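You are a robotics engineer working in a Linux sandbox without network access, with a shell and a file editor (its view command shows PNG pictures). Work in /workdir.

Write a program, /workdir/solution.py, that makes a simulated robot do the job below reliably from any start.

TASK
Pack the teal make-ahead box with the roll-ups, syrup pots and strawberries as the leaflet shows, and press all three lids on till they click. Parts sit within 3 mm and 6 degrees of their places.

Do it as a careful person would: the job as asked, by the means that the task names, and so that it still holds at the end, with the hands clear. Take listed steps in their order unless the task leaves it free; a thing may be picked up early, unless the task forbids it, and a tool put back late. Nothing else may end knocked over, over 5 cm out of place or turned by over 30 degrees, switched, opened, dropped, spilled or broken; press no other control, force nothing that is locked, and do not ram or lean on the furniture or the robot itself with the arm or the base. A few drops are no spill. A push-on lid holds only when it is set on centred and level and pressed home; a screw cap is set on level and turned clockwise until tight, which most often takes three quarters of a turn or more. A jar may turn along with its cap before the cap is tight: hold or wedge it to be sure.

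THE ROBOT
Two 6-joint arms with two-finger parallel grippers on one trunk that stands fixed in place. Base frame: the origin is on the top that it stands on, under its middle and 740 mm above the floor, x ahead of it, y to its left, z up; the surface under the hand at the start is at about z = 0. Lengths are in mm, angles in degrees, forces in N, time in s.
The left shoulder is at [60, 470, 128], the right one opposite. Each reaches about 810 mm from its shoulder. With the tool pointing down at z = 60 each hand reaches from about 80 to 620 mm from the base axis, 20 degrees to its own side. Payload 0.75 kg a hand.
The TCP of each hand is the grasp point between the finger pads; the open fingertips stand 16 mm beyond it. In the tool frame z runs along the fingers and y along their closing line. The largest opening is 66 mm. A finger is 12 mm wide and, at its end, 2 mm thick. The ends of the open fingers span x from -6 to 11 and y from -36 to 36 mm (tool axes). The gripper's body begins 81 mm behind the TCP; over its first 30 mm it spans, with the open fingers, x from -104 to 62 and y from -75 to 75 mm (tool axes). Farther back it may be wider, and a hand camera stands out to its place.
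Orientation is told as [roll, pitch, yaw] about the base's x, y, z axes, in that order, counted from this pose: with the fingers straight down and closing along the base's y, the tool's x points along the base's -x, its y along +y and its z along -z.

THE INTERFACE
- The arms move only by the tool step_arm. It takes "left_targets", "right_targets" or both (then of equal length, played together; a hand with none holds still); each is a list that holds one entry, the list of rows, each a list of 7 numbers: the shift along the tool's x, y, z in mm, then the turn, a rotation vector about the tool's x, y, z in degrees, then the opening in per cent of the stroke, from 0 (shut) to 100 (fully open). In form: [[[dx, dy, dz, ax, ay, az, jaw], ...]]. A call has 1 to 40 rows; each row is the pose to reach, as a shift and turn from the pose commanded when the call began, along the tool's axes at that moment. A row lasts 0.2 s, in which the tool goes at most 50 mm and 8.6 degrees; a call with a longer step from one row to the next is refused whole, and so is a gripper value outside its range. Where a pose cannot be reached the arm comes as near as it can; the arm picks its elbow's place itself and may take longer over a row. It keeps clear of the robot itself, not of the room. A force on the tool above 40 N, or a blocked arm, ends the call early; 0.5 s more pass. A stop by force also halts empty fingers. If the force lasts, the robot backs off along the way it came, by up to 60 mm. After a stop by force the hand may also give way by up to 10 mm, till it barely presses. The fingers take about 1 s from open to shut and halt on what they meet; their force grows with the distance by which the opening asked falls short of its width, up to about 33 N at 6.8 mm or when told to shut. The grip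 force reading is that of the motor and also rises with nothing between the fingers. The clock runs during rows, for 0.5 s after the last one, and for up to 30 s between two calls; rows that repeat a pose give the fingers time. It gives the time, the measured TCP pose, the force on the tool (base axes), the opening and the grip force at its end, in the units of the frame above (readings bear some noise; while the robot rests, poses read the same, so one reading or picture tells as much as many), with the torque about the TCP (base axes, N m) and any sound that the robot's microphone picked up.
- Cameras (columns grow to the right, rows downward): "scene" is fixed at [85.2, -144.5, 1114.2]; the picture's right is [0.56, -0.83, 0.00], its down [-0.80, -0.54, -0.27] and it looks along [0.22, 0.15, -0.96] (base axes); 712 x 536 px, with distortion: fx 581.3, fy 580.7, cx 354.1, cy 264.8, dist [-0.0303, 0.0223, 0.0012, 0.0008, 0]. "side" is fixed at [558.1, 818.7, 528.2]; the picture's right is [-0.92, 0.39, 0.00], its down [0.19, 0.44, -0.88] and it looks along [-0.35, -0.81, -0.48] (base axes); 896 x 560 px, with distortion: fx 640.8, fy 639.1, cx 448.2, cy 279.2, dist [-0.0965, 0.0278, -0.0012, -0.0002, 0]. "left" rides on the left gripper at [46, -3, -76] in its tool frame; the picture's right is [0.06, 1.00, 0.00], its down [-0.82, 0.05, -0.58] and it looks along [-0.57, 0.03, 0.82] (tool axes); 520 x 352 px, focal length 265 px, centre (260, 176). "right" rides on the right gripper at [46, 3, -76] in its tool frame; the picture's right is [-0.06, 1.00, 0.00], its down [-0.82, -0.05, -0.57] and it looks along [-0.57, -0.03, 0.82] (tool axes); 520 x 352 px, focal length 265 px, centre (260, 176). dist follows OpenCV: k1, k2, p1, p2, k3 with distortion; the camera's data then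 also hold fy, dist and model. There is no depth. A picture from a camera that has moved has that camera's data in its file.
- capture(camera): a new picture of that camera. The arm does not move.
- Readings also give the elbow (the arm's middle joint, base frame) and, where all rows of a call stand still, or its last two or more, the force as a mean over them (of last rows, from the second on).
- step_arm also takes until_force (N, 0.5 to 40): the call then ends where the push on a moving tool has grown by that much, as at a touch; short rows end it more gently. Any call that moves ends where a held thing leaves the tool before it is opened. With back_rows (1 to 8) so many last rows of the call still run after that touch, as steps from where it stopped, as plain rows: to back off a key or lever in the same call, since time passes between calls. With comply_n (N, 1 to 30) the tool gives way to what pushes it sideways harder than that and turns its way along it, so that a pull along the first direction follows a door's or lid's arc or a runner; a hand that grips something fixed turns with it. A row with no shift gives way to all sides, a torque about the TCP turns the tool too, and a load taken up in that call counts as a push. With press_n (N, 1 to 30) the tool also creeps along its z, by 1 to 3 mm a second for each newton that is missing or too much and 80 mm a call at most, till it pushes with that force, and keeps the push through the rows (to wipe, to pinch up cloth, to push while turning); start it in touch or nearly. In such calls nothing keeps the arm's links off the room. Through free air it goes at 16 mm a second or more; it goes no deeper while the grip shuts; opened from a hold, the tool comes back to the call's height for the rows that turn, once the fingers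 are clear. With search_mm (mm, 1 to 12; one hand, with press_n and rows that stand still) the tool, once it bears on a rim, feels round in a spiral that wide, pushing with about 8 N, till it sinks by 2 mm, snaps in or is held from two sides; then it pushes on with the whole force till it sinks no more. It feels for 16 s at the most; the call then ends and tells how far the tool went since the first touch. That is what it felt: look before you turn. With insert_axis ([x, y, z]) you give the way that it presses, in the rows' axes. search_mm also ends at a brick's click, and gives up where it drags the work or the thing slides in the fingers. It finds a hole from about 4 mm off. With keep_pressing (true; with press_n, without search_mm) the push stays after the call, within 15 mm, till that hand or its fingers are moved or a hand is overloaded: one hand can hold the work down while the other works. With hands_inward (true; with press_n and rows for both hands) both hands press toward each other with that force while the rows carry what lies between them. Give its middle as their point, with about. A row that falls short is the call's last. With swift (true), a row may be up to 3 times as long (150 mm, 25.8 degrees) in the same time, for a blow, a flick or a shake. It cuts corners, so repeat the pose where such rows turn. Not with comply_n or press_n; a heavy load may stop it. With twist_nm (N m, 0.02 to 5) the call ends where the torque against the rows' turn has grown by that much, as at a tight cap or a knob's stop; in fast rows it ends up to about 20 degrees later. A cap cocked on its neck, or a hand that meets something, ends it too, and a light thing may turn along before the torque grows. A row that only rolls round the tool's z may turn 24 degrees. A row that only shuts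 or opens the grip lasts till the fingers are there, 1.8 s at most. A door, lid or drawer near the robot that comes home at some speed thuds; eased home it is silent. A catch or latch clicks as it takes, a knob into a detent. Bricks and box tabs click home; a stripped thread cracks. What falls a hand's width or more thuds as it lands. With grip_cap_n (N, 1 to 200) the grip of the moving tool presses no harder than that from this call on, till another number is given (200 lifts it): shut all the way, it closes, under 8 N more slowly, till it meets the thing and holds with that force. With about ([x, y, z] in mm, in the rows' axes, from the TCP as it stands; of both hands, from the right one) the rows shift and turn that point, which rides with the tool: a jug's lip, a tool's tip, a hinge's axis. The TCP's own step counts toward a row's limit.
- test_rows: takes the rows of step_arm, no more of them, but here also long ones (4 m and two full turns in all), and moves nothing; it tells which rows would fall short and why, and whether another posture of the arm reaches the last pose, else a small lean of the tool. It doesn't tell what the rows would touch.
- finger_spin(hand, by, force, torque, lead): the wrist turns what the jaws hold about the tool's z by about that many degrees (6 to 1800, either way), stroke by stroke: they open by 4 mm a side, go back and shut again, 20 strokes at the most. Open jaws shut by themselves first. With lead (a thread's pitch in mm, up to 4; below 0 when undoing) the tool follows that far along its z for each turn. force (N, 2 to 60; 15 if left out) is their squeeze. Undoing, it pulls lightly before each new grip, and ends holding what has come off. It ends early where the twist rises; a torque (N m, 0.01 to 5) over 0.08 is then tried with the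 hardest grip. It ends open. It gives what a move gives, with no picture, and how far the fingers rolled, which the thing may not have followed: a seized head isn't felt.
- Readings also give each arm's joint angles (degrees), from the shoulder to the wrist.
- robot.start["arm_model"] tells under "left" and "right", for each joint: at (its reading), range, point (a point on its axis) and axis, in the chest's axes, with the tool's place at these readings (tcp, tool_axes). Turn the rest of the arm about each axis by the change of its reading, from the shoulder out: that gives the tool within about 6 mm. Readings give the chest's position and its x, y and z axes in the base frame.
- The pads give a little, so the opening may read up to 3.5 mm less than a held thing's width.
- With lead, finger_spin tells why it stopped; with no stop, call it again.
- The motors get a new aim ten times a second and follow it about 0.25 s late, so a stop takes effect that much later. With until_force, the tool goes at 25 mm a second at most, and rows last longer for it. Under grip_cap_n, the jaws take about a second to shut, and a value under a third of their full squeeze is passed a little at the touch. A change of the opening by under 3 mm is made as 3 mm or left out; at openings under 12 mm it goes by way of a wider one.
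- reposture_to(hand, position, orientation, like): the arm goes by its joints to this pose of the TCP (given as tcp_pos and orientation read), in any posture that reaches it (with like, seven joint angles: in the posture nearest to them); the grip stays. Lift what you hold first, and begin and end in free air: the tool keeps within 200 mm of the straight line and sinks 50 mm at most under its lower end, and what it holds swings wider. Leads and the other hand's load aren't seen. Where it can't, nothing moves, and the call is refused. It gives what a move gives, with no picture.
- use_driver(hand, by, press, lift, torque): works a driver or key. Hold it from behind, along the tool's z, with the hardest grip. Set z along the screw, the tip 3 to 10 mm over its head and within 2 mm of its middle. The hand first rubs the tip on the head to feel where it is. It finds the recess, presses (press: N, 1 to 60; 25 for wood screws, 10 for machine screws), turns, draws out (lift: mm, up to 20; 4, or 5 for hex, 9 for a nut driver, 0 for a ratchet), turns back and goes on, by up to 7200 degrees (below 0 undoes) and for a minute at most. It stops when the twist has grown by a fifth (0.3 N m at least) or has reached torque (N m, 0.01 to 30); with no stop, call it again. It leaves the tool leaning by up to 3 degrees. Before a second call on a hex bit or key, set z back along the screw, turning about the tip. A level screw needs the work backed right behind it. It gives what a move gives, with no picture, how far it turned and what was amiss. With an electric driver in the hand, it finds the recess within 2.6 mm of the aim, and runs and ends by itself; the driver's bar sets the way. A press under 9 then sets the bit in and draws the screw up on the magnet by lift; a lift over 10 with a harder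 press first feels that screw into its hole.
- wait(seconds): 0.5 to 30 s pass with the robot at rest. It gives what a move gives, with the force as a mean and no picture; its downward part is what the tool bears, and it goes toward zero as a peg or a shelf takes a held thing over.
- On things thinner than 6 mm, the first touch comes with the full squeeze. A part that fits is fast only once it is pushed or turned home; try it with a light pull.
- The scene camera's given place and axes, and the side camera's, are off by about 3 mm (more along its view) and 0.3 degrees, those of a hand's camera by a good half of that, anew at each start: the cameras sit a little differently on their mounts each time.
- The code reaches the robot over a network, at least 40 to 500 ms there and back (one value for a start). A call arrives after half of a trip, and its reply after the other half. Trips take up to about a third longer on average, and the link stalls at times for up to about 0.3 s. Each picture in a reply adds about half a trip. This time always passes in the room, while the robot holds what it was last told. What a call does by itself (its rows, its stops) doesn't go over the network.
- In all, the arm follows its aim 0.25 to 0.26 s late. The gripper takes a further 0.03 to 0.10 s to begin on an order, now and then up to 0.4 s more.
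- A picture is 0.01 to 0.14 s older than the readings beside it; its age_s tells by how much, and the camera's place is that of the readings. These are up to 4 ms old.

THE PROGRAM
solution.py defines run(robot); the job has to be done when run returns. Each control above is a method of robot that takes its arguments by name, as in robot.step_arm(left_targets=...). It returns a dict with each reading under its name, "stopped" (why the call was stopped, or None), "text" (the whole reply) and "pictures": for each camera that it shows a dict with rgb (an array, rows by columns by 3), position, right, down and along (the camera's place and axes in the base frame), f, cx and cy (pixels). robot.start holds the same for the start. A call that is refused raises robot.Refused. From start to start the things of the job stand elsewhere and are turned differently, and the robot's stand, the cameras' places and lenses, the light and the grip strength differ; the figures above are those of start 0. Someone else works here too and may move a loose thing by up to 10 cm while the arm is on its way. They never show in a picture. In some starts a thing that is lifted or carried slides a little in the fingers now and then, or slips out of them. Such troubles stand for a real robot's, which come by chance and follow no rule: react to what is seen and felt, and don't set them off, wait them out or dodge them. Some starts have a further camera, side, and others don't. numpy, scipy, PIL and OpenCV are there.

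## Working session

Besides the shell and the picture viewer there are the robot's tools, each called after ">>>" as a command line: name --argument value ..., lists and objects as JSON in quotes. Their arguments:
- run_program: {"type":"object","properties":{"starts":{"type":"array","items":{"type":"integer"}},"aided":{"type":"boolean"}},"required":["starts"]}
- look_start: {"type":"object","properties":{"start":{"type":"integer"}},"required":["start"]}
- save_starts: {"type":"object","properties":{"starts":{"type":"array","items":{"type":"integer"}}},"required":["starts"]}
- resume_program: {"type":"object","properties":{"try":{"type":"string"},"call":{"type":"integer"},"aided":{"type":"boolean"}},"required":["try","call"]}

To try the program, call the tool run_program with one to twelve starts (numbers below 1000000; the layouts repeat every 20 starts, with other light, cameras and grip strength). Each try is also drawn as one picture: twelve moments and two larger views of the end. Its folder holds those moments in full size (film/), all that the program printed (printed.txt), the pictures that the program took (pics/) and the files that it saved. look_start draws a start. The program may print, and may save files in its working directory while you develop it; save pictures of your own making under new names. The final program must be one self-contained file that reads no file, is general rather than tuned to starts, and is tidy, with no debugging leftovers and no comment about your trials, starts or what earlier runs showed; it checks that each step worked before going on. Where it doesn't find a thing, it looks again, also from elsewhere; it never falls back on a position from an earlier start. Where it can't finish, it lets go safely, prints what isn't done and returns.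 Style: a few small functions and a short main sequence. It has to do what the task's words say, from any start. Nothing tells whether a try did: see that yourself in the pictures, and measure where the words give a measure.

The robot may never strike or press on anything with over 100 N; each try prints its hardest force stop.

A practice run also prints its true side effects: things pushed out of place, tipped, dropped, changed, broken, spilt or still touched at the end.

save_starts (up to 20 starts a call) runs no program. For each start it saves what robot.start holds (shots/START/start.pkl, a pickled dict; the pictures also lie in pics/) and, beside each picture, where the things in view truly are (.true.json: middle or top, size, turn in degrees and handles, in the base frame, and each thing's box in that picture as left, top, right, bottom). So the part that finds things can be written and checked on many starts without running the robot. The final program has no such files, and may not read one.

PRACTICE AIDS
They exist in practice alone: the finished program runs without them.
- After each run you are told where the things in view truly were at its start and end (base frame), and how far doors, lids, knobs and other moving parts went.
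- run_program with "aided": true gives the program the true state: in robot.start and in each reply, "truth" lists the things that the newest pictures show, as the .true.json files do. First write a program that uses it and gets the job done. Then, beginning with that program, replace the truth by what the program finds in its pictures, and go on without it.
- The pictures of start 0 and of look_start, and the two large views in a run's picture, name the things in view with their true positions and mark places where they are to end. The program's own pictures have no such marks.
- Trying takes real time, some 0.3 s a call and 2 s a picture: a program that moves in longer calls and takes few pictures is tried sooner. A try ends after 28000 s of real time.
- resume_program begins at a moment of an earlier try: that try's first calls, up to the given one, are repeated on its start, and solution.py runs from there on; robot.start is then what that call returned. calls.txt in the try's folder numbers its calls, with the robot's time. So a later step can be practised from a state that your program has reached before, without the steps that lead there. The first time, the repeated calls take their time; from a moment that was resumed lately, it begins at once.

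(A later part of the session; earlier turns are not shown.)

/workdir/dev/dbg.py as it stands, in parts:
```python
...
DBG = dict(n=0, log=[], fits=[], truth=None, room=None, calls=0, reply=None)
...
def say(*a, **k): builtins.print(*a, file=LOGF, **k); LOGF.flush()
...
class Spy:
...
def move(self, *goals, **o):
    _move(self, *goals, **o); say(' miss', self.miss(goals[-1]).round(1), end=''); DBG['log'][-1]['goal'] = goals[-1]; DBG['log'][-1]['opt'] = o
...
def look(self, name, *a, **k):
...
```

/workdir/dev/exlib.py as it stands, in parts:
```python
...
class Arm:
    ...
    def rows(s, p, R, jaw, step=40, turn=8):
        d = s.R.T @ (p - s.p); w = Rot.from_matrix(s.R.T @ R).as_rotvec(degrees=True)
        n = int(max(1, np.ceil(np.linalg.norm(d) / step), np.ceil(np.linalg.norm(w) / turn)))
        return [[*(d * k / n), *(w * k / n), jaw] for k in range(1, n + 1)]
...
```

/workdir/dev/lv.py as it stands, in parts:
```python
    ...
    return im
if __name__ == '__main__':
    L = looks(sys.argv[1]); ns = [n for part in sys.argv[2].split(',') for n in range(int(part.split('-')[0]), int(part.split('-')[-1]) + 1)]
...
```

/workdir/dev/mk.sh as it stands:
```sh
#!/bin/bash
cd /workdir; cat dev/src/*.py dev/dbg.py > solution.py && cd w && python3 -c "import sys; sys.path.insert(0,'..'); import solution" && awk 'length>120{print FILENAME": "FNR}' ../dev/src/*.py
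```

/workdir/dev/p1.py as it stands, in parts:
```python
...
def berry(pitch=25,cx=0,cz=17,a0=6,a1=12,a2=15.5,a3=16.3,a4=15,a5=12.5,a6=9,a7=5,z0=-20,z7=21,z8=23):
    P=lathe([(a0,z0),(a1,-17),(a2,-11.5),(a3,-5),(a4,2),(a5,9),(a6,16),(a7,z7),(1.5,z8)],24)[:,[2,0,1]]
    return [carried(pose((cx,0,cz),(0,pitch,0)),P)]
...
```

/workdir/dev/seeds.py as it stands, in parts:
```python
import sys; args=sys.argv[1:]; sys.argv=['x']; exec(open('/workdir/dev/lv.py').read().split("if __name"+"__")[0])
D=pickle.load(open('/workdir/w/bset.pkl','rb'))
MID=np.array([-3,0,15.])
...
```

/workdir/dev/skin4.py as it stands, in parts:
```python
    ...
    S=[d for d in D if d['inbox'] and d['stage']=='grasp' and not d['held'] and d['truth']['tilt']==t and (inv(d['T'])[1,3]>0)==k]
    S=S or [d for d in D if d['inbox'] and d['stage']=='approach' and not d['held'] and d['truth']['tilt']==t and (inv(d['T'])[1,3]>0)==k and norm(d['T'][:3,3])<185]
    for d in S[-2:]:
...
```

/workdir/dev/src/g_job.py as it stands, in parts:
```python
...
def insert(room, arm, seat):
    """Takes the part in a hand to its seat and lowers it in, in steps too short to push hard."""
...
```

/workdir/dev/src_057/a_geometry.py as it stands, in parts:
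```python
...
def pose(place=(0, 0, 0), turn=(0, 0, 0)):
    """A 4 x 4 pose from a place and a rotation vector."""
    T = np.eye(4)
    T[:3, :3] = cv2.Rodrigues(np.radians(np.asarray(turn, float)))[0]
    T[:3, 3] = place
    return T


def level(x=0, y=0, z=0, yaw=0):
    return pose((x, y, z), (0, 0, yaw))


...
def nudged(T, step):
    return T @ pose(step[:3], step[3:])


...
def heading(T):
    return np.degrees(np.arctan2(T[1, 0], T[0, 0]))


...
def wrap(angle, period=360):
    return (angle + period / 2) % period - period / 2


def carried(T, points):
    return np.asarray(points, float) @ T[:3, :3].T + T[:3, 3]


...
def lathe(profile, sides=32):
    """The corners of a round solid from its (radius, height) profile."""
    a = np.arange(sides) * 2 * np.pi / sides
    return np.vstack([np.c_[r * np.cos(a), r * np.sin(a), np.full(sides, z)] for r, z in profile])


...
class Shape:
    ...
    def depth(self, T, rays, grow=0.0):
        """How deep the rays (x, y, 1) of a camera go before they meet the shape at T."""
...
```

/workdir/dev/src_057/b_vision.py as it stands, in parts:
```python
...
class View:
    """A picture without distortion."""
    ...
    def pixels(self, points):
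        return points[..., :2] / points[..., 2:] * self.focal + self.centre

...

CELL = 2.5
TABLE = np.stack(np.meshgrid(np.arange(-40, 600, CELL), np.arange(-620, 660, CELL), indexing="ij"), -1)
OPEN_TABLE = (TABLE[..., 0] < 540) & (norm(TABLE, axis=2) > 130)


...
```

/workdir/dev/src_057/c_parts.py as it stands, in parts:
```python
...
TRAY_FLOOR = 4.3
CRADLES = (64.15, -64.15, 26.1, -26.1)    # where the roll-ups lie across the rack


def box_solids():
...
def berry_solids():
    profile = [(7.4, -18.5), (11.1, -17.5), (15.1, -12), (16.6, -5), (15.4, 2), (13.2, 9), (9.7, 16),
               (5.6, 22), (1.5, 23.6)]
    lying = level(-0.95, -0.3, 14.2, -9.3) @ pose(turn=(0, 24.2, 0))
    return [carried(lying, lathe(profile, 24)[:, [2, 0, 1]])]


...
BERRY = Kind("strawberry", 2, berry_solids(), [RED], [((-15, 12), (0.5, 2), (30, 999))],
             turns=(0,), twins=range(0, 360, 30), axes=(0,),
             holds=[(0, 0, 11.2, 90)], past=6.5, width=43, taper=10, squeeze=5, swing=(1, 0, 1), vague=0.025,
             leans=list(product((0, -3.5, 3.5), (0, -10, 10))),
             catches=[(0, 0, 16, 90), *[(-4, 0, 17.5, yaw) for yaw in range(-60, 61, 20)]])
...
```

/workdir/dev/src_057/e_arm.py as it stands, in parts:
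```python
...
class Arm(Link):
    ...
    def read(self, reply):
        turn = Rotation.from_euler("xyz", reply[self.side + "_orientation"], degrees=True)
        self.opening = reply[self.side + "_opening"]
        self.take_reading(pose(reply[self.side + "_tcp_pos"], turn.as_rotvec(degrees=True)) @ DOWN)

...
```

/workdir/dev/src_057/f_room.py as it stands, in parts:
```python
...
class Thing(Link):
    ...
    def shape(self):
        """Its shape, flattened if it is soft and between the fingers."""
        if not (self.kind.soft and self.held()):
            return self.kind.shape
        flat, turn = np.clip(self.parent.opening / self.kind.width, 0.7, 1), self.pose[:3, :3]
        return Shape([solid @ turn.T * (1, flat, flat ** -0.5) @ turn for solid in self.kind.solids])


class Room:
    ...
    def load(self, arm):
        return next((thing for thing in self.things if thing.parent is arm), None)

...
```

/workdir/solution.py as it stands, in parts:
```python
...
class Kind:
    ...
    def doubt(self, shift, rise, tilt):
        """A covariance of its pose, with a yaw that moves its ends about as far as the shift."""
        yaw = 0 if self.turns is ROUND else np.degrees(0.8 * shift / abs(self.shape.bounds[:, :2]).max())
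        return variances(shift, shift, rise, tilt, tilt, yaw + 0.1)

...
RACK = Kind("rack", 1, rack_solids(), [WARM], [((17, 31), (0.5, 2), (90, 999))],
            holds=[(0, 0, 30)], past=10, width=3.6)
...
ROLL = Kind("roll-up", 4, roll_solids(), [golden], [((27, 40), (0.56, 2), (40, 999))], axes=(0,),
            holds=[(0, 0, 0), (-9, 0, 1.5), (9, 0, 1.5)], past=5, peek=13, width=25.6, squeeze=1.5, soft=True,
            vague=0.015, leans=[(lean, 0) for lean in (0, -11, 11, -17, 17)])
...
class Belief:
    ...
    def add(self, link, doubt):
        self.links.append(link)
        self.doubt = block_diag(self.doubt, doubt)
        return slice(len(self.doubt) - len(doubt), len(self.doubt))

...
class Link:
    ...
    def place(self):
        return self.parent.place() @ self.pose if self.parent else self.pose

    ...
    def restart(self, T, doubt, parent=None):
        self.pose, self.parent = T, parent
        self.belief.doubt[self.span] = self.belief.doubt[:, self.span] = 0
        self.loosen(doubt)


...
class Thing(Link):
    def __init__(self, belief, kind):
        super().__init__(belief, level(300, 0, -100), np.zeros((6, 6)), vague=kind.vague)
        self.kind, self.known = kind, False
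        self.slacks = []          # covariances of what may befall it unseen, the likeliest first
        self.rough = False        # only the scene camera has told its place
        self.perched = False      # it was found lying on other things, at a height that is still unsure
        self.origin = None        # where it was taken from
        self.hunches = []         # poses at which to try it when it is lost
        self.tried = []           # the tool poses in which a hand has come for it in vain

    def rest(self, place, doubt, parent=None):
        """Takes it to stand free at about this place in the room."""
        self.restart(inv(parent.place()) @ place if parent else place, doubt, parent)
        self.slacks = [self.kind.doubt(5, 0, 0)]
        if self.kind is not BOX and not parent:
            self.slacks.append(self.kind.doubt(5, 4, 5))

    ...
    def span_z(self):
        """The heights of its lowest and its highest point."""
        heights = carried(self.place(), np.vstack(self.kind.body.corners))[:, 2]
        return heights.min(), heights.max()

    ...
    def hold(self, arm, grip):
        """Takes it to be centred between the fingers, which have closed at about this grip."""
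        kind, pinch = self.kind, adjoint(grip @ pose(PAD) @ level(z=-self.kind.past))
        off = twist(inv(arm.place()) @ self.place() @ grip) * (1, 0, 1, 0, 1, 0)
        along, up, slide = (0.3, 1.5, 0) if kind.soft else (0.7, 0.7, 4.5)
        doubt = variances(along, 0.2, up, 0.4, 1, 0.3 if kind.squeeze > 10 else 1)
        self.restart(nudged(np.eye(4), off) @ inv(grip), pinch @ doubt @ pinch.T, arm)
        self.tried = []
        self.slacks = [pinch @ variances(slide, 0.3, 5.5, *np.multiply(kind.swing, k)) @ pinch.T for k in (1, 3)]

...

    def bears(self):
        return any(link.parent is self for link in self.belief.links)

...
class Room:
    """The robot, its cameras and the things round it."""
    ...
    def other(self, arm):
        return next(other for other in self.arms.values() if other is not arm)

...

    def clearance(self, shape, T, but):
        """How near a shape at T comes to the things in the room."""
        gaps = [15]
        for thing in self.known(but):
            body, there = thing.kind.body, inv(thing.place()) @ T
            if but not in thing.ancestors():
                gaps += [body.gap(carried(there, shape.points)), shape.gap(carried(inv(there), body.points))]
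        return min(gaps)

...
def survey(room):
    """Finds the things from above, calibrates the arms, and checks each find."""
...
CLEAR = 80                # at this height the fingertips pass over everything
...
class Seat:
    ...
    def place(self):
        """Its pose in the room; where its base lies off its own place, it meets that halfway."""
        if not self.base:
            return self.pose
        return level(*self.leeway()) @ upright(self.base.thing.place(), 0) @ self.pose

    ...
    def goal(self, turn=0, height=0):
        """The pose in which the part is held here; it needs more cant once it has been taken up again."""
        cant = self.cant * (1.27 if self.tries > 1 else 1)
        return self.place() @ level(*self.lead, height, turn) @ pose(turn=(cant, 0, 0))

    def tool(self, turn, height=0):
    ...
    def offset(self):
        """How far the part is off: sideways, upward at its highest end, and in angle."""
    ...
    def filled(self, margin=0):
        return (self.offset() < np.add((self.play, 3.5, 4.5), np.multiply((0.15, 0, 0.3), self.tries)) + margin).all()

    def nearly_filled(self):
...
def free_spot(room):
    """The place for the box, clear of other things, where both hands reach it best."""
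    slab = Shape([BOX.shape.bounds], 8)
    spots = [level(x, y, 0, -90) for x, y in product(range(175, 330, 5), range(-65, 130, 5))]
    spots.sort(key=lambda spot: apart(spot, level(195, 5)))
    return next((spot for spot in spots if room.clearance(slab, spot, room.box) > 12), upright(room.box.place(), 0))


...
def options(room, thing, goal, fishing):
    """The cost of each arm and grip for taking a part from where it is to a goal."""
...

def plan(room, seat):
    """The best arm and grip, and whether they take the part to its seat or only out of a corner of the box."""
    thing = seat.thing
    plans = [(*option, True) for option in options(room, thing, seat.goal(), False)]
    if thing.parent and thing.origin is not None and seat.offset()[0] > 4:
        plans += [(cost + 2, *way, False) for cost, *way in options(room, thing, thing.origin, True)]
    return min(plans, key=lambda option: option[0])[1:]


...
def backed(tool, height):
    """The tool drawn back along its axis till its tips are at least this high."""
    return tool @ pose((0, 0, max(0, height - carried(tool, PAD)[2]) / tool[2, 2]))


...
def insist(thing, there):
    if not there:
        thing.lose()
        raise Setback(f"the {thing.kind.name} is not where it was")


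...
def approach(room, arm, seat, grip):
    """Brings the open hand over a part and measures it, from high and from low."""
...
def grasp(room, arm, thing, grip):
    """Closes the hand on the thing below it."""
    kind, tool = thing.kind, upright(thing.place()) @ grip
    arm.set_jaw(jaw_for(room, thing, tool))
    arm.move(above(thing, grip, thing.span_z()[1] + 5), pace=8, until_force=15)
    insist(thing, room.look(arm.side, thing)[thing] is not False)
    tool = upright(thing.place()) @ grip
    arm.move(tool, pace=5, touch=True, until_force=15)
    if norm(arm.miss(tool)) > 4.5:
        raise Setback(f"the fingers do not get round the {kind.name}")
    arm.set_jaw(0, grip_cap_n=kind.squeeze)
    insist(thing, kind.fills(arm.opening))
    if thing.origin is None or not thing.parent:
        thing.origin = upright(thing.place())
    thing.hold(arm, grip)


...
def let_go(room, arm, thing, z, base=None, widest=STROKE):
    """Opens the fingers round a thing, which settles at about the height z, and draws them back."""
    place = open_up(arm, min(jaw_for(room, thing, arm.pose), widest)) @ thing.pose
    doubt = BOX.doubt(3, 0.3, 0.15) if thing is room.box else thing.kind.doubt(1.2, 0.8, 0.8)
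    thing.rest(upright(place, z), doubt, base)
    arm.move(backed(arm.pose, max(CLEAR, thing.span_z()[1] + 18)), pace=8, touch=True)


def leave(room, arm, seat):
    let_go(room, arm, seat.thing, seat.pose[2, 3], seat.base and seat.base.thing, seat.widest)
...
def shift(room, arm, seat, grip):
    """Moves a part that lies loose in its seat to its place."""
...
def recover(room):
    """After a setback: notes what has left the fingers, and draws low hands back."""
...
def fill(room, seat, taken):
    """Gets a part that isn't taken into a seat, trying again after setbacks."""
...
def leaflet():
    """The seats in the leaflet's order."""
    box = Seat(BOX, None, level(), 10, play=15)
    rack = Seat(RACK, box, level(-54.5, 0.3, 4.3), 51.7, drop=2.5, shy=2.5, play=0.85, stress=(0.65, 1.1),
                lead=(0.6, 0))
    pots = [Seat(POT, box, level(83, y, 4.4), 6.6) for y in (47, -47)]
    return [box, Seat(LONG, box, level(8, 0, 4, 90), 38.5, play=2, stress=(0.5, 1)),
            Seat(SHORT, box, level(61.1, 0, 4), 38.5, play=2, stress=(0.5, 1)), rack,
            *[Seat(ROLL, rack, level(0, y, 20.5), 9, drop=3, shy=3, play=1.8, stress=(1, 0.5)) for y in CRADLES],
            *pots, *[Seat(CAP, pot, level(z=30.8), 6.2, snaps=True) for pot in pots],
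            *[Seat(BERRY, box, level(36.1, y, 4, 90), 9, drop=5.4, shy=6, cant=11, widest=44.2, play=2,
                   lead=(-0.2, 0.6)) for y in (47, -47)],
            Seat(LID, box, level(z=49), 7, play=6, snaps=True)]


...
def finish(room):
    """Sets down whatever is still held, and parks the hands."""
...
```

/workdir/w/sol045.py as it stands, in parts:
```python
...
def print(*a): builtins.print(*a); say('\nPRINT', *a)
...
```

```bash
cd /workdir && cat > dev/seeds2.py <<'E'
import sys; args=sys.argv[1:]; sys.argv=['x']; exec(open('/workdir/dev/lv.py').read().split("if __name"+"__")[0])
D=pickle.load(open('/workdir/w/bset.pkl','rb'))
OPT=dict(skin=(-.7,-.75,.7),hp=1.2,sm=0,face=.35,reg=1,edge=-2,pen=.03,wide=60)
for a in args:
    k,v=a.split('='); OPT[k]=eval(v)
MID=np.array([-3,0,15.]); AXIS=np.array([.9,-.147,-.41])
def spots(view,T):
    r,g,b=np.moveaxis(view.image,-1,0); mm=view.focal/carried(T,MID)[2]
    s=(g-.7*b)/(r+20); s=s-cv2.GaussianBlur(s,(0,0),OPT['hp']*mm)
    if OPT['sm']: s=cv2.GaussianBlur(s,(0,0),OPT['sm']*mm)
    return s/(np.sqrt(cv2.GaussianBlur(s*s,(0,0),2*mm))+1e-3)
def seeds(view,T):
    s=spots(view,T); px=np.argwhere((s==ndimage.maximum_filter(s,3))&(s>.8))[:,::-1]
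    rays=view.rays(px); S=T@pose(OPT['skin']); ok=np.isfinite(BERRY.shape.depth(S,rays,OPT['edge']))
    return carried(inv(T),rays[ok]*BERRY.shape.depth(S,rays[ok])[:,None])
def score(view,s,T,P,R,t):
    Q=(P-MID)@R.transpose(0,2,1); N=Q/norm(Q,axis=2,keepdims=True); C=carried(T,Q+MID+t[:,None])
    w=np.clip(-(N@T[:3,:3].T*C).sum(-1)/norm(C,axis=2)-OPT['face'],0,.3)
    val=cv2.remap(s,view.pixels(C).astype(np.float32),None,cv2.INTER_LINEAR)
    return (val*w).sum(1)/(w.sum(1)+OPT['reg'])
def search(view,T,P):
    s=spots(view,T); rnd=np.random.default_rng(0); W=OPT['wide']
    G=np.array(list(product(range(-W,W+1,3),range(-24,4,4),range(-6,7,4),(-1,0),(-1,0,1))),float)
    def ev(G):
        R=(Rotation.from_rotvec(np.c_[0*G[:,0],G[:,1:3]],degrees=True)*Rotation.from_rotvec(G[:,:1]*AXIS,degrees=True)).as_matrix()
        return score(view,s,T,P,R,np.c_[G[:,3:5],0*G[:,0]])-OPT['pen']*(G[:,3]**2+G[:,4]**2+(G[:,2]/4)**2),R
    z,R=ev(G)
    for sd in (1,.6,.3):
        G=G[np.argsort(-z)[:100]]; G=np.r_[G,np.repeat(G,20,0)+rnd.normal(size=(2000,5))*sd*(1.5,1.5,1.5,.4,.4)]; z,R=ev(G)
    k=z.argmax(); return G[k],z[k],R[k]
if __name__=='__main__':
    ref={}; rows=[]
    for d in D:
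        key=d['run'],d['k']
        if d['held']: continue
        if not d['inbox'] and d['stage']=='grasp' and key not in ref and d['truth']['tilt']<3: ref[key]=seeds(View(d['pic']),d['T']),d
        elif key in ref and d['stage']=='approach' and norm(d['T'][:3,3])<185:
            same=(inv(d['T'])[1,3]>0)==(inv(ref[key][1]['T'])[1,3]>0); t=d['truth']['tilt']
            g,z,R=search(View(d['pic']),d['T'],ref[key][0]); tilt=np.degrees(np.arccos(R[2,2])); dy=wrap(heading(R)-d['truth']['yaw']+heading(d['place']))
            rows.append((t,same,z,tilt,dy,d['run'],d['n'],g))
    pickle.dump(rows,open('/workdir/w/seedrows.pkl','wb'))
    for name,sel in (('0',lambda t:t<3),('18',lambda t:t==18),('29',lambda t:t==29),('other<50',lambda t:3<=t<50 and t not in(18,29)),('>50',lambda t:t>=50)):
        for same in (1,0):
            R=[r for r in rows if sel(r[0]) and r[1]==same]
            ok=[r for r in R if abs(r[3]-r[0])<8 and abs(r[4])<8]; bad=[r for r in R if not(abs(r[3]-r[0])<8 and abs(r[4])<8)]
            print('%-9s %s n=%3d right %3d'%(name,'same' if same else 'opp ',len(R),len(ok)),'z',np.percentile([r[2] for r in ok],[0,5,50]) if ok else '','tilt err',np.percentile([r[3]-r[0] for r in ok],[50,100]) if ok else '','wrong:',sorted([(round(r[2],1),round(r[7][0])) for r in bad])[::-1][:9])
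E
export OMP_NUM_THREADS=1; (python3 dev/seeds2.py > w/a.txt & python3 dev/seeds2.py sm=.3 > w/b.txt; wait); cat w/a.txt w/b.txt | sed 's/np.float[0-9]*//g'
```

```text
0         same n= 65 right  63 z [1.31 1.49 1.84] tilt err [1.27 4.76] wrong: [((1.2), 47), ((0.9), 50)]
0         opp  n=101 right  94 z [1.17 1.34 1.58] tilt err [1.88 4.8 ] wrong: [((1.5), -16), ((1.4), -18), ((1.4), -18), ((1.3), -16), ((1.3), -16), ((1.2), -14), ((1.2), -14)]
18        same n= 12 right  12 z [1.8  1.81 1.93] tilt err [-1.83 -0.44] wrong: []
18        opp  n= 12 right  12 z [1.08 1.21 1.44] tilt err [-0.59  4.34] wrong: []
29        same n= 16 right  15 z [1.48 1.53 1.78] tilt err [-1.27  0.4 ] wrong: [((1.8), -22)]
29        opp  n= 13 right   6 z [0.78 0.91 1.41] tilt err [-0.28  2.89] wrong: [((1.3), 49), ((1.3), 48), ((1.3), 47), ((1.3), 47), ((1.2), 63), ((1.1), 42), ((0.6), -65)]
other<50  same n= 31 right  21 z [1.08 1.17 1.6 ] tilt err [-0.42  1.85] wrong: [((1.1), 42), ((1.0), -49), ((0.8), -53), ((0.7), -30), ((0.7), -62), ((0.6), -5), ((0.5), 58), ((0.5), -19), ((0.5), -57)]
other<50  opp  n= 47 right  28 z [1.06 1.25 1.76] tilt err [0.84 4.11] wrong: [((1.4), 45), ((1.3), -52), ((1.2), -41), ((1.2), -53), ((1.1), 61), ((1.1), -31), ((1.1), -37), ((1.1), -43), ((1.1), -47)]
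>50       same n= 27 right   0 z  tilt err  wrong: [((1.9), -47), ((1.8), -17), ((1.8), -44), ((1.7), 57), ((1.7), -24), ((1.6), 45), ((1.6), -19), ((1.6), -20), ((1.5), -18)]
>50       opp  n= 20 right   0 z  tilt err  wrong: [((1.7), 62), ((1.6), 62), ((1.6), 56), ((1.5), 56), ((1.4), 53), ((1.4), 52), ((1.4), 48), ((1.4), -49), ((1.3), -26)]
0         same n= 65 right  64 z [1.26 1.53 1.91] tilt err [1.35 6.33] wrong: [((1.0), 51)]
0         opp  n=101 right  96 z [1.11 1.34 1.65] tilt err [1.77 4.64] wrong: [((1.5), -19), ((1.4), -16), ((1.3), -15), ((1.2), -13), ((1.1), 17)]
18        same n= 12 right  12 z [1.84 1.86 1.94] tilt err [-1.73 -0.08] wrong: []
18        opp  n= 12 right   9 z [0.97 1.11 1.36] tilt err [0.5  3.91] wrong: [((1.4), 60), ((1.4), 58), ((1.3), 58)]
29        same n= 16 right  15 z [1.53 1.57 1.85] tilt err [-1.28  0.43] wrong: [((1.6), 47)]
29        opp  n= 13 right   3 z [0.88 0.93 1.37] tilt err [2.37 2.41] wrong: [((1.4), 50), ((1.4), 49), ((1.4), 48), ((1.4), 44), ((1.3), 47), ((1.3), 46), ((1.2), 65), ((1.2), 64), ((1.1), 44)]
other<50  same n= 31 right  21 z [1.14 1.21 1.6 ] tilt err [-0.22  2.95] wrong: [((1.1), 42), ((0.9), -49), ((0.8), -54), ((0.8), -62), ((0.7), -8), ((0.6), -5), ((0.5), -18), ((0.5), -64), ((0.4), 57)]
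other<50  opp  n= 47 right  27 z [1.2  1.25 1.82] tilt err [0.54 3.54] wrong: [((1.5), 45), ((1.2), -42), ((1.2), -51), ((1.1), 61), ((1.1), -24), ((1.1), -32), ((1.1), -37), ((1.1), -39), ((1.1), -39)]
>50       same n= 27 right   0 z  tilt err  wrong: [((1.8), -25), ((1.8), -51), ((1.7), 55), ((1.7), -18), ((1.7), -26), ((1.6), -17), ((1.6), -30), ((1.5), -18), ((1.5), -18)]
>50       opp  n= 20 right   0 z  tilt err  wrong: [((1.6), 61), ((1.6), 61), ((1.5), 54), ((1.4), 56), ((1.4), 52), ((1.4), 50), ((1.4), -49), ((1.3), 52), ((1.3), -24)]
```

```bash
cd /workdir && python3 - <<'E'
import sys; sys.path.insert(0,'/workdir/dev'); from ed import *
sub('b', '''

CELL = 2.5
''', '''

def speckle(view, T):
    """How much each pixel stands out as a seed does on red skin that is as far away as T."""
    red, green, blue = np.moveaxis(view.image, -1, 0)
    pale, mm = (green - 0.7 * blue) / (red + 20), view.focal / T[2, 3]
    spots = pale - cv2.GaussianBlur(pale, (0, 0), 1.2 * mm)
    return spots / (np.sqrt(cv2.GaussianBlur(spots ** 2, (0, 0), 2 * mm)) + 1e-3)


def seeds_on(view, shape, T):
    """Where the seeds in view lie on a shape at T, in the camera's frame."""
    spots = speckle(view, T)
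    rays = view.rays(np.argwhere((spots == ndimage.maximum_filter(spots, 3)) & (spots > 0.8))[:, ::-1])
    rays = rays[np.isfinite(shape.depth(T, rays, -2))]
    return rays * shape.depth(T, rays)[:, None]


def tumble(view, seeds, T):
    """The step from the pose T of a berry's axis that lays its known seeds on those in view, and how well it does."""
    spots, random = speckle(view, T), np.random.default_rng(0)
    steps = np.array([*product((-1, 0), (-1, 0, 1), [0], range(-42, 43, 3), range(-24, 4, 4), (-4, 0, 4))], float)
    for spread in (1, 0.6, 0.3, 0):
        ways = seeds @ (T[:3, :3] @ Rotation.from_rotvec(steps[:, 3:], degrees=True).as_matrix()).transpose(0, 2, 1)
        points = ways + carried(T, steps[:, None, :3])
        facing = np.clip(-(ways * points).sum(2) / norm(ways, axis=2) / norm(points, axis=2) - 0.35, 0, 0.3)
        hits = cv2.remap(spots, view.pixels(points).astype(np.float32), None, cv2.INTER_LINEAR)
        scores = (hits * facing).sum(1) / (facing.sum(1) + 1) - steps ** 2 @ (0.03, 0.03, 0.03, 1e-4, 0, 0.002)
        steps = np.repeat(steps[np.argsort(-scores)[:100]], 20, axis=0)
        steps += spread * random.normal(size=steps.shape) * (0.4, 0.4, 0.4, 1.5, 1.5, 1.5)
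    return steps[0], scores.max()


CELL = 2.5
''')
sub('c', '''CRADLES = (64.15, -64.15, 26.1, -26.1)    # where the roll-ups lie across the rack
''', '''CRADLES = (64.15, -64.15, 26.1, -26.1)    # where the roll-ups lie across the rack
BERRY_AXIS = level(-0.95, -0.3, 14.2, -9.3) @ pose(turn=(0, 24.2, 0))    # x points to the tip
''')
sub('c', '''    lying = level(-0.95, -0.3, 14.2, -9.3) @ pose(turn=(0, 24.2, 0))
    return [carried(lying, lathe(profile, 24)[:, [2, 0, 1]])]''', '''    return [carried(BERRY_AXIS, lathe(profile, 24)[:, [2, 0, 1]])]''')
E
cat > dev/seeds3.py <<'E'
import sys; args=sys.argv[1:]; sys.argv=['x']; exec(open('/workdir/dev/lv.py').read().split("if __name"+"__")[0])
D=pickle.load(open('/workdir/w/bset.pkl','rb')); ref={}; rows=[]
for d in D:
    key=d['run'],d['k'],inv(d['T'])[1,3]>0
    if d['held']: continue
    if not d['inbox'] and d['stage']=='grasp' and key not in ref and d['truth']['tilt']<3: ref[key]=carried(inv(d['T']@BERRY_AXIS),seeds_on(View(d['pic']),BERRY.shape,d['T']))
    elif key in ref and d['stage'] in('approach','grasp') and norm(d['T'][:3,3])<185:
        g,z=tumble(View(d['pic']),ref[key],d['T']@BERRY_AXIS); R=nudged(BERRY_AXIS,g)@inv(BERRY_AXIS); t=d['truth']['tilt']
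        rows.append((t,1,z,np.degrees(np.arccos(R[2,2])),wrap(heading(R)-d['truth']['yaw']+heading(d['place'])),d['run'],d['n'],g))
for name,sel in (('0',lambda t:t<3),('18',lambda t:t==18),('29',lambda t:t==29),('other<50',lambda t:3<=t<50 and t not in(18,29)),('>50',lambda t:t>=50)):
    R=[r for r in rows if sel(r[0])]; good=lambda r:abs(r[3]-r[0])<8 and abs(r[4])<8; ok=[r for r in R if good(r)]
    print('%-9s n=%3d right %3d'%(name,len(R),len(ok)),'z',np.percentile([r[2] for r in ok],[0,5,50]) if ok else '','tilt err',np.percentile([r[3]-r[0] for r in ok],[50,100]) if ok else '',np.median([r[7] for r in ok],0) if ok else '')
    if name!='>50': print('   wrong:',[('%.1f'%r[2],r[5][:3]+r[5][9:],r[6],r[0],r[7][3:].round()) for r in R if not good(r)][:8])
E
time python3 dev/seeds3.py
```

```text
0         n= 72 right  69 z [1.09 1.39 1.84] tilt err [1.3  4.37] [-0.05  0.04 -0.01  0.03  0.37  0.49]
   wrong: [('0.8', '0472', 211, 0, array([45., -4.,  3.])), ('0.7', '0472', 213, 0, array([44., -9.,  5.])), ('1.2', '0472', 219, 0, array([-8., -4.,  0.]))]
18        n= 21 right  21 z [1.63 1.71 1.96] tilt err [-1.15  1.02] [ -0.5   -0.03  -0.26  -9.56 -14.48   1.01]
   wrong: []
29        n= 27 right  24 z [1.28 1.33 1.57] tilt err [-0.26  3.61] [ -0.33  -0.21  -0.11 -22.08 -21.09  -0.03]
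   wrong: [('1.4', '058175', 193, 29, array([45., -9.,  0.])), ('1.5', '058175', 195, 29, array([46., -7.,  0.])), ('1.3', '058175', 205, 29, array([ 44., -10.,   0.]))]
other<50  n= 60 right  35 z [0.51 0.77 1.51] tilt err [-2.47  5.49] [-0.29  0.19 -0.22 35.99 -4.36  1.08]
   wrong: [('1.2', '0470', 237, 39, array([-20., -13.,  -5.])), ('1.4', '0470', 238, 39, array([-21., -10.,  -4.])), ('0.9', '0471', 251, 40, array([-27.,  -5.,  -1.])), ('1.1', '0471', 255, 40, array([-28.,  -2.,  -2.])), ('1.1', '0471', 257, 40, array([-27.,  -1.,  -2.])), ('0.5', '0471', 279, 45, array([ -4., -19.,   0.])), ('0.5', '0471', 281, 45, array([ 13., -19.,  -3.])), ('0.7', '0471', 293, 39, array([ 8., -3.,  5.]))]
>50       n= 50 right   0 z  tilt err  
real	0m12.917s
user	0m12.306s
sys	0m1.178s
```

```bash
cd /workdir && python3 - <<'E'
import sys; sys.path.insert(0,'/workdir/dev'); from ed import *
sub('f', '''        self.tried = []           # the tool poses in which a hand has come for it in vain
''', '''        self.tried = []           # the tool poses in which a hand has come for it in vain
        self.seeds = None         # where a berry's seeds lie, in the frame of its axis
        self.keel = np.eye(4)     # how a berry has rolled over, which its outline hardly shows
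        self.tumbles = 0
''')
sub('f', '''        self.slacks = [self.kind.doubt(5, 0, 0)]
''', '''        self.slacks, self.keel = [self.kind.doubt(5, 0, 0)], np.eye(4)
''')
sub('f', '''        self.restart(nudged(np.eye(4), off) @ inv(grip), pinch @ doubt @ pinch.T, arm)
''', '''        self.restart(nudged(np.eye(4), off) @ inv(grip) @ self.keel, pinch @ doubt @ pinch.T, arm)
''')
sub('f', '''    def bears(self):''', '''    def rolled(self):
        return self.keel[2, 2] < 1

    def bears(self):''')
sub('f', '''    def clearance(self, shape, T, but):''', '''    def note_seeds(self, name, berry):
        """Learns from a camera's newest picture where the seeds of a berry lie."""
        camera, view, _ = self.shots[name]
        T = inv(camera.place()) @ berry.place() @ berry.keel
        berry.seeds = carried(inv(T @ BERRY_AXIS), seeds_on(view, BERRY.shape, T))

    def check_seeds(self, name, berry):
        """Tells by the seeds whether a berry has rolled over since the same camera saw it from the same side."""
        if berry.tumbles < 4 and self.look(name, berry)[berry] and len(berry.seeds) > 20:
            camera, view, _ = self.shots[name]
            step, score = tumble(view, berry.seeds, inv(camera.place()) @ berry.place() @ BERRY_AXIS)
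            if score > 1.25 and norm(step[3:]) > 11:
                berry.keel, berry.tumbles = nudged(BERRY_AXIS, step) @ inv(BERRY_AXIS), berry.tumbles + 1

    def clearance(self, shape, T, but):''')
sub('g', '''        """The pose in which the part is held here; it needs more cant once it has been taken up again."""
        cant = self.cant * (1.27 if self.tries > 1 else 1)
        return self.place() @ level(*self.lead, height, turn) @ pose(turn=(cant, 0, 0))
''', '''        """The pose in which the part is held here."""
        return self.place() @ level(*self.lead, height, turn) @ pose(turn=(self.cant, 0, 0))
''')
sub('g', "cant=11,", "cant=12,")
sub('g', '''        return (self.offset() < np.add((self.play, 3.5, 4.5), np.multiply((0.15, 0, 0.3), self.tries)) + margin).all()
''', '''        limits = np.add((self.play, 3.5, 4.5), np.multiply((0.15, 0, 0.3), self.tries)) + margin
        return (self.offset() < limits).all() and not self.thing.rolled()
''')
cut('g', 'def plan(room, seat):', '    return min(plans', '''def plan(room, seat):
    """The best arm and grip, and whether they take the part to its seat or only out of the box, to start afresh."""
    thing = seat.thing
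    plans = [] if thing.rolled() else [(*option, True) for option in options(room, thing, seat.goal(), False)]
    if thing.rolled() or thing.parent and thing.origin is not None and seat.offset()[0] > 4:
        plans += [(cost + 2, *way, False) for cost, *way in options(room, thing, thing.origin @ inv(thing.keel), True)]
''')
sub('g', '''    insist(thing, room.look(arm.side, thing)[thing] is not False)
    tool = upright''', '''    insist(thing, room.look(arm.side, thing)[thing] is not False)
    if kind is BERRY:
        room.note_seeds(arm.side, thing)
    tool = upright''')
sub('g', '''    arm.move(backed(arm.pose, max(CLEAR, thing.span_z()[1] + 18)), pace=8, touch=True)
''', '''    arm.move(backed(arm.pose, max(CLEAR, thing.span_z()[1] + 18)), pace=8, touch=True)
    if thing.kind is BERRY:
        room.check_seeds(arm.side, thing)
''')
E
cat >> dev/dbg.py <<'E'
_tumble = tumble
def tumble(view, seeds, T):
    step, z = _tumble(view, seeds, T); R = nudged(BERRY_AXIS, step) @ inv(BERRY_AXIS); P = view.told_pose @ T
    c = [t for t in DBG['truth'] or [] if t['name'] == 'garnish strawberry']; t = min(c, key=lambda t: norm(t['centre'] - P[:3, 3])) if c else dict(tilt=-1)
    say('\nSEEDS', len(seeds), step.round(1), 'z %.2f tilt %.0f true %s' % (z, np.degrees(np.arccos(R[2, 2])), t['tilt']), end='')
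    with open('seeds.pkl', 'ab') as f: pickle.dump((DBG['pic'], seeds, T, t, DBG['n']), f)
    return step, z
E
cat > dev/exp_right.py <<'E'

def run(robot):
    import random
    try:
        robot = Spy(robot); room, seats = Room(robot), leaflet(); survey(room); seats[0].pose = free_spot(room)
        for seat in seats[:-1]:
            if seat.kind is not ROLL and seat.kind is not RACK: fill(room, seat, [other.thing for other in seats])
        rnd = random.Random(int(robot.start['left_tcp_pos'][0] * 1000)); S = seats[-3:-1]; start = DBG['calls']; n = 0
        while DBG['calls'] - start < 600:
            n += 1; seat = S[n % 2]; b = seat.thing; seat.tries = b.tumbles = 0; DBG['log'].clear()
            try:
                seat.cant = 3; arm, grip, direct = plan(room, seat); approach(room, arm, seat, grip); shift(room, arm, seat, grip)
            except Setback as e: say('\nSetback', e); recover(room)
            seat.cant = 12; seat.tries = 1; c0 = DBG['calls']; was = b.rolled(); fill(room, seat, [other.thing for other in seats])
            t = min([t for t in DBG['truth'] if t['name'] == 'garnish strawberry'] or [dict(centre=np.zeros(3), tilt=-1)], key=lambda t: norm(t['centre'] - b.place()[:3, 3]))
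            say('\nRES', was, 'calls', DBG['calls'] - c0, 'tumbles', b.tumbles, 'tilt', t['tilt'])
        finish(room)
    except Exception: print(traceback.format_exc())
E
dev/mk.sh && cat dev/exp_right.py >> solution.py
```

```text
(no output)
```

>>> run_program --starts '[181,182,183,190]' --aided true

```text
start 181: the program ran to its end; ended at 1595 s after 975 calls; force stops 0; side effects: none; picture: runs/059_start181/film.png
truly, at the start (base frame, mm): make-ahead box middle [362.0, -19.0, 28.0], turned -93.0 degrees; long divider middle [130.0, -268.0, 23.0], turned -130.0 degrees; short divider middle [243.0, -225.0, 27.0], turned -90.0 degrees; roll-up rack middle [410.0, 380.0, 24.0], turned -90.0 degrees; french toast roll-up middle [484.0, 225.0, 22.0], turned -90.0 degrees; french toast roll-up middle [428.0, 225.0, 22.0], turned -90.0 degrees; french toast roll-up middle [372.0, 225.0, 22.0], turned -90.0 degrees; french toast roll-up middle [316.0, 225.0, 22.0], turned -90.0 degrees; syrup pot middle [240.0, 425.0, 21.0], turned 82.0 degrees; garnish strawberry middle [253.0, 260.0, 21.0], turned -90.0 degrees; syrup pot middle [260.0, 335.0, 21.0], turned -90.0 degrees; garnish strawberry middle [253.0, 185.0, 21.0], turned -90.0 degrees; syrup pot lid middle [245.0, -345.0, 9.0], turned -90.0 degrees; syrup pot lid middle [261.0, -447.0, 9.0], turned 12.0 degrees; make-ahead box lid middle [415.0, -315.0, 18.0], turned -90.0 degrees; roll-up tray middle [365.0, 295.0, 9.0], turned -90.0 degrees
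truly, at the end (base frame, mm): make-ahead box middle [195.0, 2.0, 28.0], turned -91.0 degrees; long divider middle [195.0, -6.0, 27.0], turned 179.0 degrees; short divider middle [195.0, -58.0, 27.0], turned -91.0 degrees; roll-up rack middle [409.0, 381.0, 24.0], turned -90.0 degrees; french toast roll-up middle [484.0, 226.0, 22.0], turned -90.0 degrees; french toast roll-up middle [428.0, 226.0, 22.0], turned -90.0 degrees; french toast roll-up middle [372.0, 226.0, 22.0], turned -90.0 degrees; french toast roll-up middle [316.0, 225.0, 22.0], turned -90.0 degrees; syrup pot middle [147.0, -79.0, 21.0], turned 21.0 degrees; garnish strawberry middle [145.0, -34.0, 20.0], turned 16.0 degrees; syrup pot middle [240.0, -81.0, 21.0], turned -43.0 degrees; garnish strawberry middle [241.0, -33.0, 20.0], turned -7.0 degrees; syrup pot lid middle [240.0, -81.0, 36.0], turned -16.0 degrees; syrup pot lid middle [147.0, -79.0, 36.0], turned 41.0 degrees; make-ahead box lid middle [415.0, -315.0, 18.0], turned -90.0 degrees; box lid tray middle [365.0, -315.0, 8.0], turned -90.0 degrees
Setback: the fingers do not get round the strawberry
Setback: the fingers do not get round the strawberry
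Setback: the fingers do not get round the strawberry
Setback: the fingers do not get round the strawberry
Setback: stopped in row 7 (right hand): the force on the tool changed by as much as was asked; the commanded pose now lies on the row's line, as far along as the tool got
Setback: stopped in row 7 (right hand): the force on the tool changed by as much as was asked; the commanded pose now lies on the row's line, as far along as the tool got
Setback: the fingers do not get round the strawberry
Setback: stopped in row 7 (right hand): the force on the tool changed by as much as was asked; the commanded pose now lies on the row's line, as far along as the tool got
Setback: the fingers do not get round the strawberry
Setback: the fingers do not get round the strawberry
Setback: the fingers do not get round the strawberry
Setback: the fingers do not get round the strawberry

start 182: the program ran to its end; ended at 1842 s after 1031 calls; force stops 0; side effects: none; picture: runs/059_start182/film.png
truly, at the start (base frame, mm): make-ahead box middle [314.0, 86.0, 28.0], turned -93.0 degrees; long divider middle [283.0, -160.0, 27.0], turned -90.0 degrees; short divider middle [243.0, -125.0, 27.0], turned -90.0 degrees; roll-up rack middle [400.0, 489.0, 24.0], turned -90.0 degrees; french toast roll-up middle [474.0, 335.0, 22.0], turned -90.0 degrees; french toast roll-up middle [418.0, 334.0, 22.0], turned -90.0 degrees; french toast roll-up middle [362.0, 334.0, 22.0], turned -90.0 degrees; french toast roll-up middle [306.0, 334.0, 22.0], turned -90.0 degrees; syrup pot middle [250.0, 519.0, 21.0], turned -90.0 degrees; garnish strawberry middle [243.0, 369.0, 21.0], turned -90.0 degrees; syrup pot middle [266.0, 442.0, 21.0], turned -26.0 degrees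; garnish strawberry middle [244.0, 294.0, 21.0], turned -90.0 degrees; syrup pot lid middle [104.0, -283.0, 5.0], turned -76.0 degrees; syrup pot lid middle [255.0, -325.0, 9.0], turned -90.0 degrees; make-ahead box lid middle [411.0, -180.0, 18.0], turned 89.0 degrees; roll-up tray middle [355.0, 404.0, 9.0], turned -90.0 degrees
truly, at the end (base frame, mm): make-ahead box middle [189.0, 74.0, 28.0], turned -90.0 degrees; long divider middle [189.0, 66.0, 27.0], turned 180.0 degrees; short divider middle [189.0, 14.0, 27.0], turned -90.0 degrees; roll-up rack middle [400.0, 490.0, 24.0], turned -90.0 degrees; french toast roll-up middle [474.0, 335.0, 22.0], turned -90.0 degrees; french toast roll-up middle [418.0, 335.0, 22.0], turned -90.0 degrees; french toast roll-up middle [362.0, 334.0, 22.0], turned -90.0 degrees; french toast roll-up middle [306.0, 334.0, 22.0], turned -90.0 degrees; syrup pot middle [142.0, -8.0, 21.0], turned 180.0 degrees; garnish strawberry middle [139.0, 38.0, 20.0], turned 12.0 degrees; syrup pot middle [235.0, -8.0, 21.0], turned -72.0 degrees; garnish strawberry middle [236.0, 37.0, 20.0], turned 1.0 degrees; syrup pot lid middle [235.0, -8.0, 35.0], turned 88.0 degrees; syrup pot lid middle [142.0, -8.0, 36.0], turned -45.0 degrees; make-ahead box lid middle [411.0, -180.0, 18.0], turned 89.0 degrees; roll-up tray middle [355.0, 404.0, 9.0], turned -90.0 degrees
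Setback: the short divider does not go in

start 183: the program ran to its end; ended at 1647 s after 974 calls; force stops 0; side effects: none; picture: runs/059_start183/film.png
truly, at the start (base frame, mm): make-ahead box middle [363.0, -4.0, 28.0], turned -92.0 degrees; long divider middle [283.0, -260.0, 27.0], turned -90.0 degrees; short divider middle [243.0, -225.0, 27.0], turned -90.0 degrees; roll-up rack middle [410.0, 380.0, 24.0], turned -90.0 degrees; french toast roll-up middle [484.0, 225.0, 22.0], turned -90.0 degrees; french toast roll-up middle [428.0, 225.0, 22.0], turned -90.0 degrees; french toast roll-up middle [372.0, 225.0, 22.0], turned -90.0 degrees; french toast roll-up middle [316.0, 225.0, 22.0], turned -90.0 degrees; syrup pot middle [239.0, 432.0, 21.0], turned -100.0 degrees; garnish strawberry middle [253.0, 260.0, 21.0], turned -90.0 degrees; syrup pot middle [260.0, 335.0, 21.0], turned -90.0 degrees; garnish strawberry middle [253.0, 185.0, 21.0], turned -90.0 degrees; syrup pot lid middle [140.0, -303.0, 5.0], turned 36.0 degrees; syrup pot lid middle [255.0, -425.0, 9.0], turned -90.0 degrees; make-ahead box lid middle [415.0, -315.0, 18.0], turned -90.0 degrees; roll-up tray middle [365.0, 295.0, 9.0], turned -90.0 degrees
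truly, at the end (base frame, mm): make-ahead box middle [194.0, 2.0, 28.0], turned -89.0 degrees; long divider middle [194.0, -6.0, 27.0], turned 1.0 degrees; short divider middle [195.0, -59.0, 27.0], turned -89.0 degrees; roll-up rack middle [410.0, 380.0, 24.0], turned -90.0 degrees; french toast roll-up middle [484.0, 225.0, 22.0], turned -90.0 degrees; french toast roll-up middle [428.0, 225.0, 22.0], turned -90.0 degrees; french toast roll-up middle [372.0, 225.0, 22.0], turned -90.0 degrees; french toast roll-up middle [316.0, 225.0, 22.0], turned -90.0 degrees; syrup pot middle [148.0, -82.0, 21.0], turned -175.0 degrees; garnish strawberry middle [146.0, -34.0, 20.0], turned 2.0 degrees; syrup pot middle [243.0, -80.0, 21.0], turned -43.0 degrees; garnish strawberry middle [240.0, -33.0, 20.0], turned -4.0 degrees; syrup pot lid middle [243.0, -80.0, 35.0], turned 52.0 degrees; syrup pot lid middle [148.0, -81.0, 36.0], turned -30.0 degrees; make-ahead box lid middle [415.0, -315.0, 18.0], turned -90.0 degrees; box lid tray middle [365.0, -315.0, 8.0], turned -90.0 degrees
Setback: stopped in row 7 (left hand): the held thing left the tool; the commanded pose is now the measured one
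Setback: stopped in row 7 (right hand): the force on the tool changed by as much as was asked; the commanded pose now lies on the row's line, as far along as the tool got
Setback: the fingers do not get round the strawberry
Setback: the fingers do not get round the strawberry
Setback: the fingers do not get round the strawberry
Setback: the fingers do not get round the strawberry
Setback: the fingers do not get round the strawberry
Setback: the fingers do not get round the strawberry

start 190: the program ran to its end; ended at 1241 s after 749 calls; force stops 0; side effects: none; picture: runs/059_start190/film.png
truly, at the start (base frame, mm): make-ahead box middle [344.0, 45.0, 28.0], turned -88.0 degrees; long divider middle [283.0, -210.0, 27.0], turned -90.0 degrees; short divider middle [243.0, -175.0, 27.0], turned -90.0 degrees; roll-up rack middle [410.0, 430.0, 24.0], turned -90.0 degrees; french toast roll-up middle [484.0, 275.0, 22.0], turned -90.0 degrees; french toast roll-up middle [428.0, 275.0, 22.0], turned -90.0 degrees; french toast roll-up middle [372.0, 275.0, 22.0], turned -90.0 degrees; french toast roll-up middle [316.0, 275.0, 22.0], turned -90.0 degrees; syrup pot middle [260.0, 460.0, 21.0], turned -90.0 degrees; garnish strawberry middle [253.0, 310.0, 21.0], turned -90.0 degrees; syrup pot middle [260.0, 385.0, 21.0], turned -90.0 degrees; garnish strawberry middle [253.0, 235.0, 21.0], turned -90.0 degrees; syrup pot lid middle [68.0, -238.0, 5.0], turned 120.0 degrees; syrup pot lid middle [249.0, -389.0, 9.0], turned 156.0 degrees; make-ahead box lid middle [415.0, -265.0, 18.0], turned -90.0 degrees; box lid tray middle [365.0, -265.0, 8.0], turned -90.0 degrees
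truly, at the end (base frame, mm): make-ahead box middle [200.0, 33.0, 28.0], turned -91.0 degrees; long divider middle [200.0, 25.0, 27.0], turned -1.0 degrees; short divider middle [199.0, -28.0, 27.0], turned -91.0 degrees; roll-up rack middle [403.0, 436.0, 24.0], turned -87.0 degrees; french toast roll-up middle [485.0, 285.0, 22.0], turned -87.0 degrees; french toast roll-up middle [429.0, 282.0, 22.0], turned -87.0 degrees; french toast roll-up middle [373.0, 279.0, 22.0], turned -87.0 degrees; french toast roll-up middle [318.0, 276.0, 22.0], turned -87.0 degrees; syrup pot middle [152.0, -49.0, 21.0], turned 179.0 degrees; garnish strawberry middle [151.0, -5.0, 20.0], turned 18.0 degrees; syrup pot middle [245.0, -51.0, 21.0], turned -62.0 degrees; garnish strawberry middle [245.0, -6.0, 20.0], turned 1.0 degrees; syrup pot lid middle [245.0, -51.0, 36.0], turned 179.0 degrees; syrup pot lid middle [152.0, -49.0, 35.0], turned -144.0 degrees; make-ahead box lid middle [415.0, -265.0, 18.0], turned -90.0 degrees; box lid tray middle [365.0, -265.0, 8.0], turned -90.0 degrees
Setback: the fingers do not get round the strawberry
Setback: the fingers do not get round the strawberry
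Setback: the fingers do not get round the strawberry
Setback: the fingers do not get round the strawberry
Setback: stopped in row 5 (right hand): the force on the tool changed by as much as was asked; the commanded pose now lies on the row's line, as far along as the tool got
Setback: stopped in row 7 (right hand): the force on the tool changed by as much as was asked; the commanded pose now lies on the row's line, as far along as the tool got
Setback: the fingers do not get round the strawberry
Traceback (most recent call last):
  File "solution.py", line 1986, in run
    seat.cant = 12; seat.tries = 1; c0 = DBG['calls']; was = b.rolled(); fill(room, seat, [other.thing for other in seats])
                                                                         ~~~~^^^^^^^^^^^^^^^^^^^^^^^^^^^^^^^^^^^^^^^^^^^^^^
  File "solution.py", line 1944, in g
    return f(*a, **k)
  File "solution.py", line 1797, in fill
    raise Stuck(f"the {seat.kind.name} could not be put in place")
<run_path>.Stuck: the strawberry could not be put in place
```

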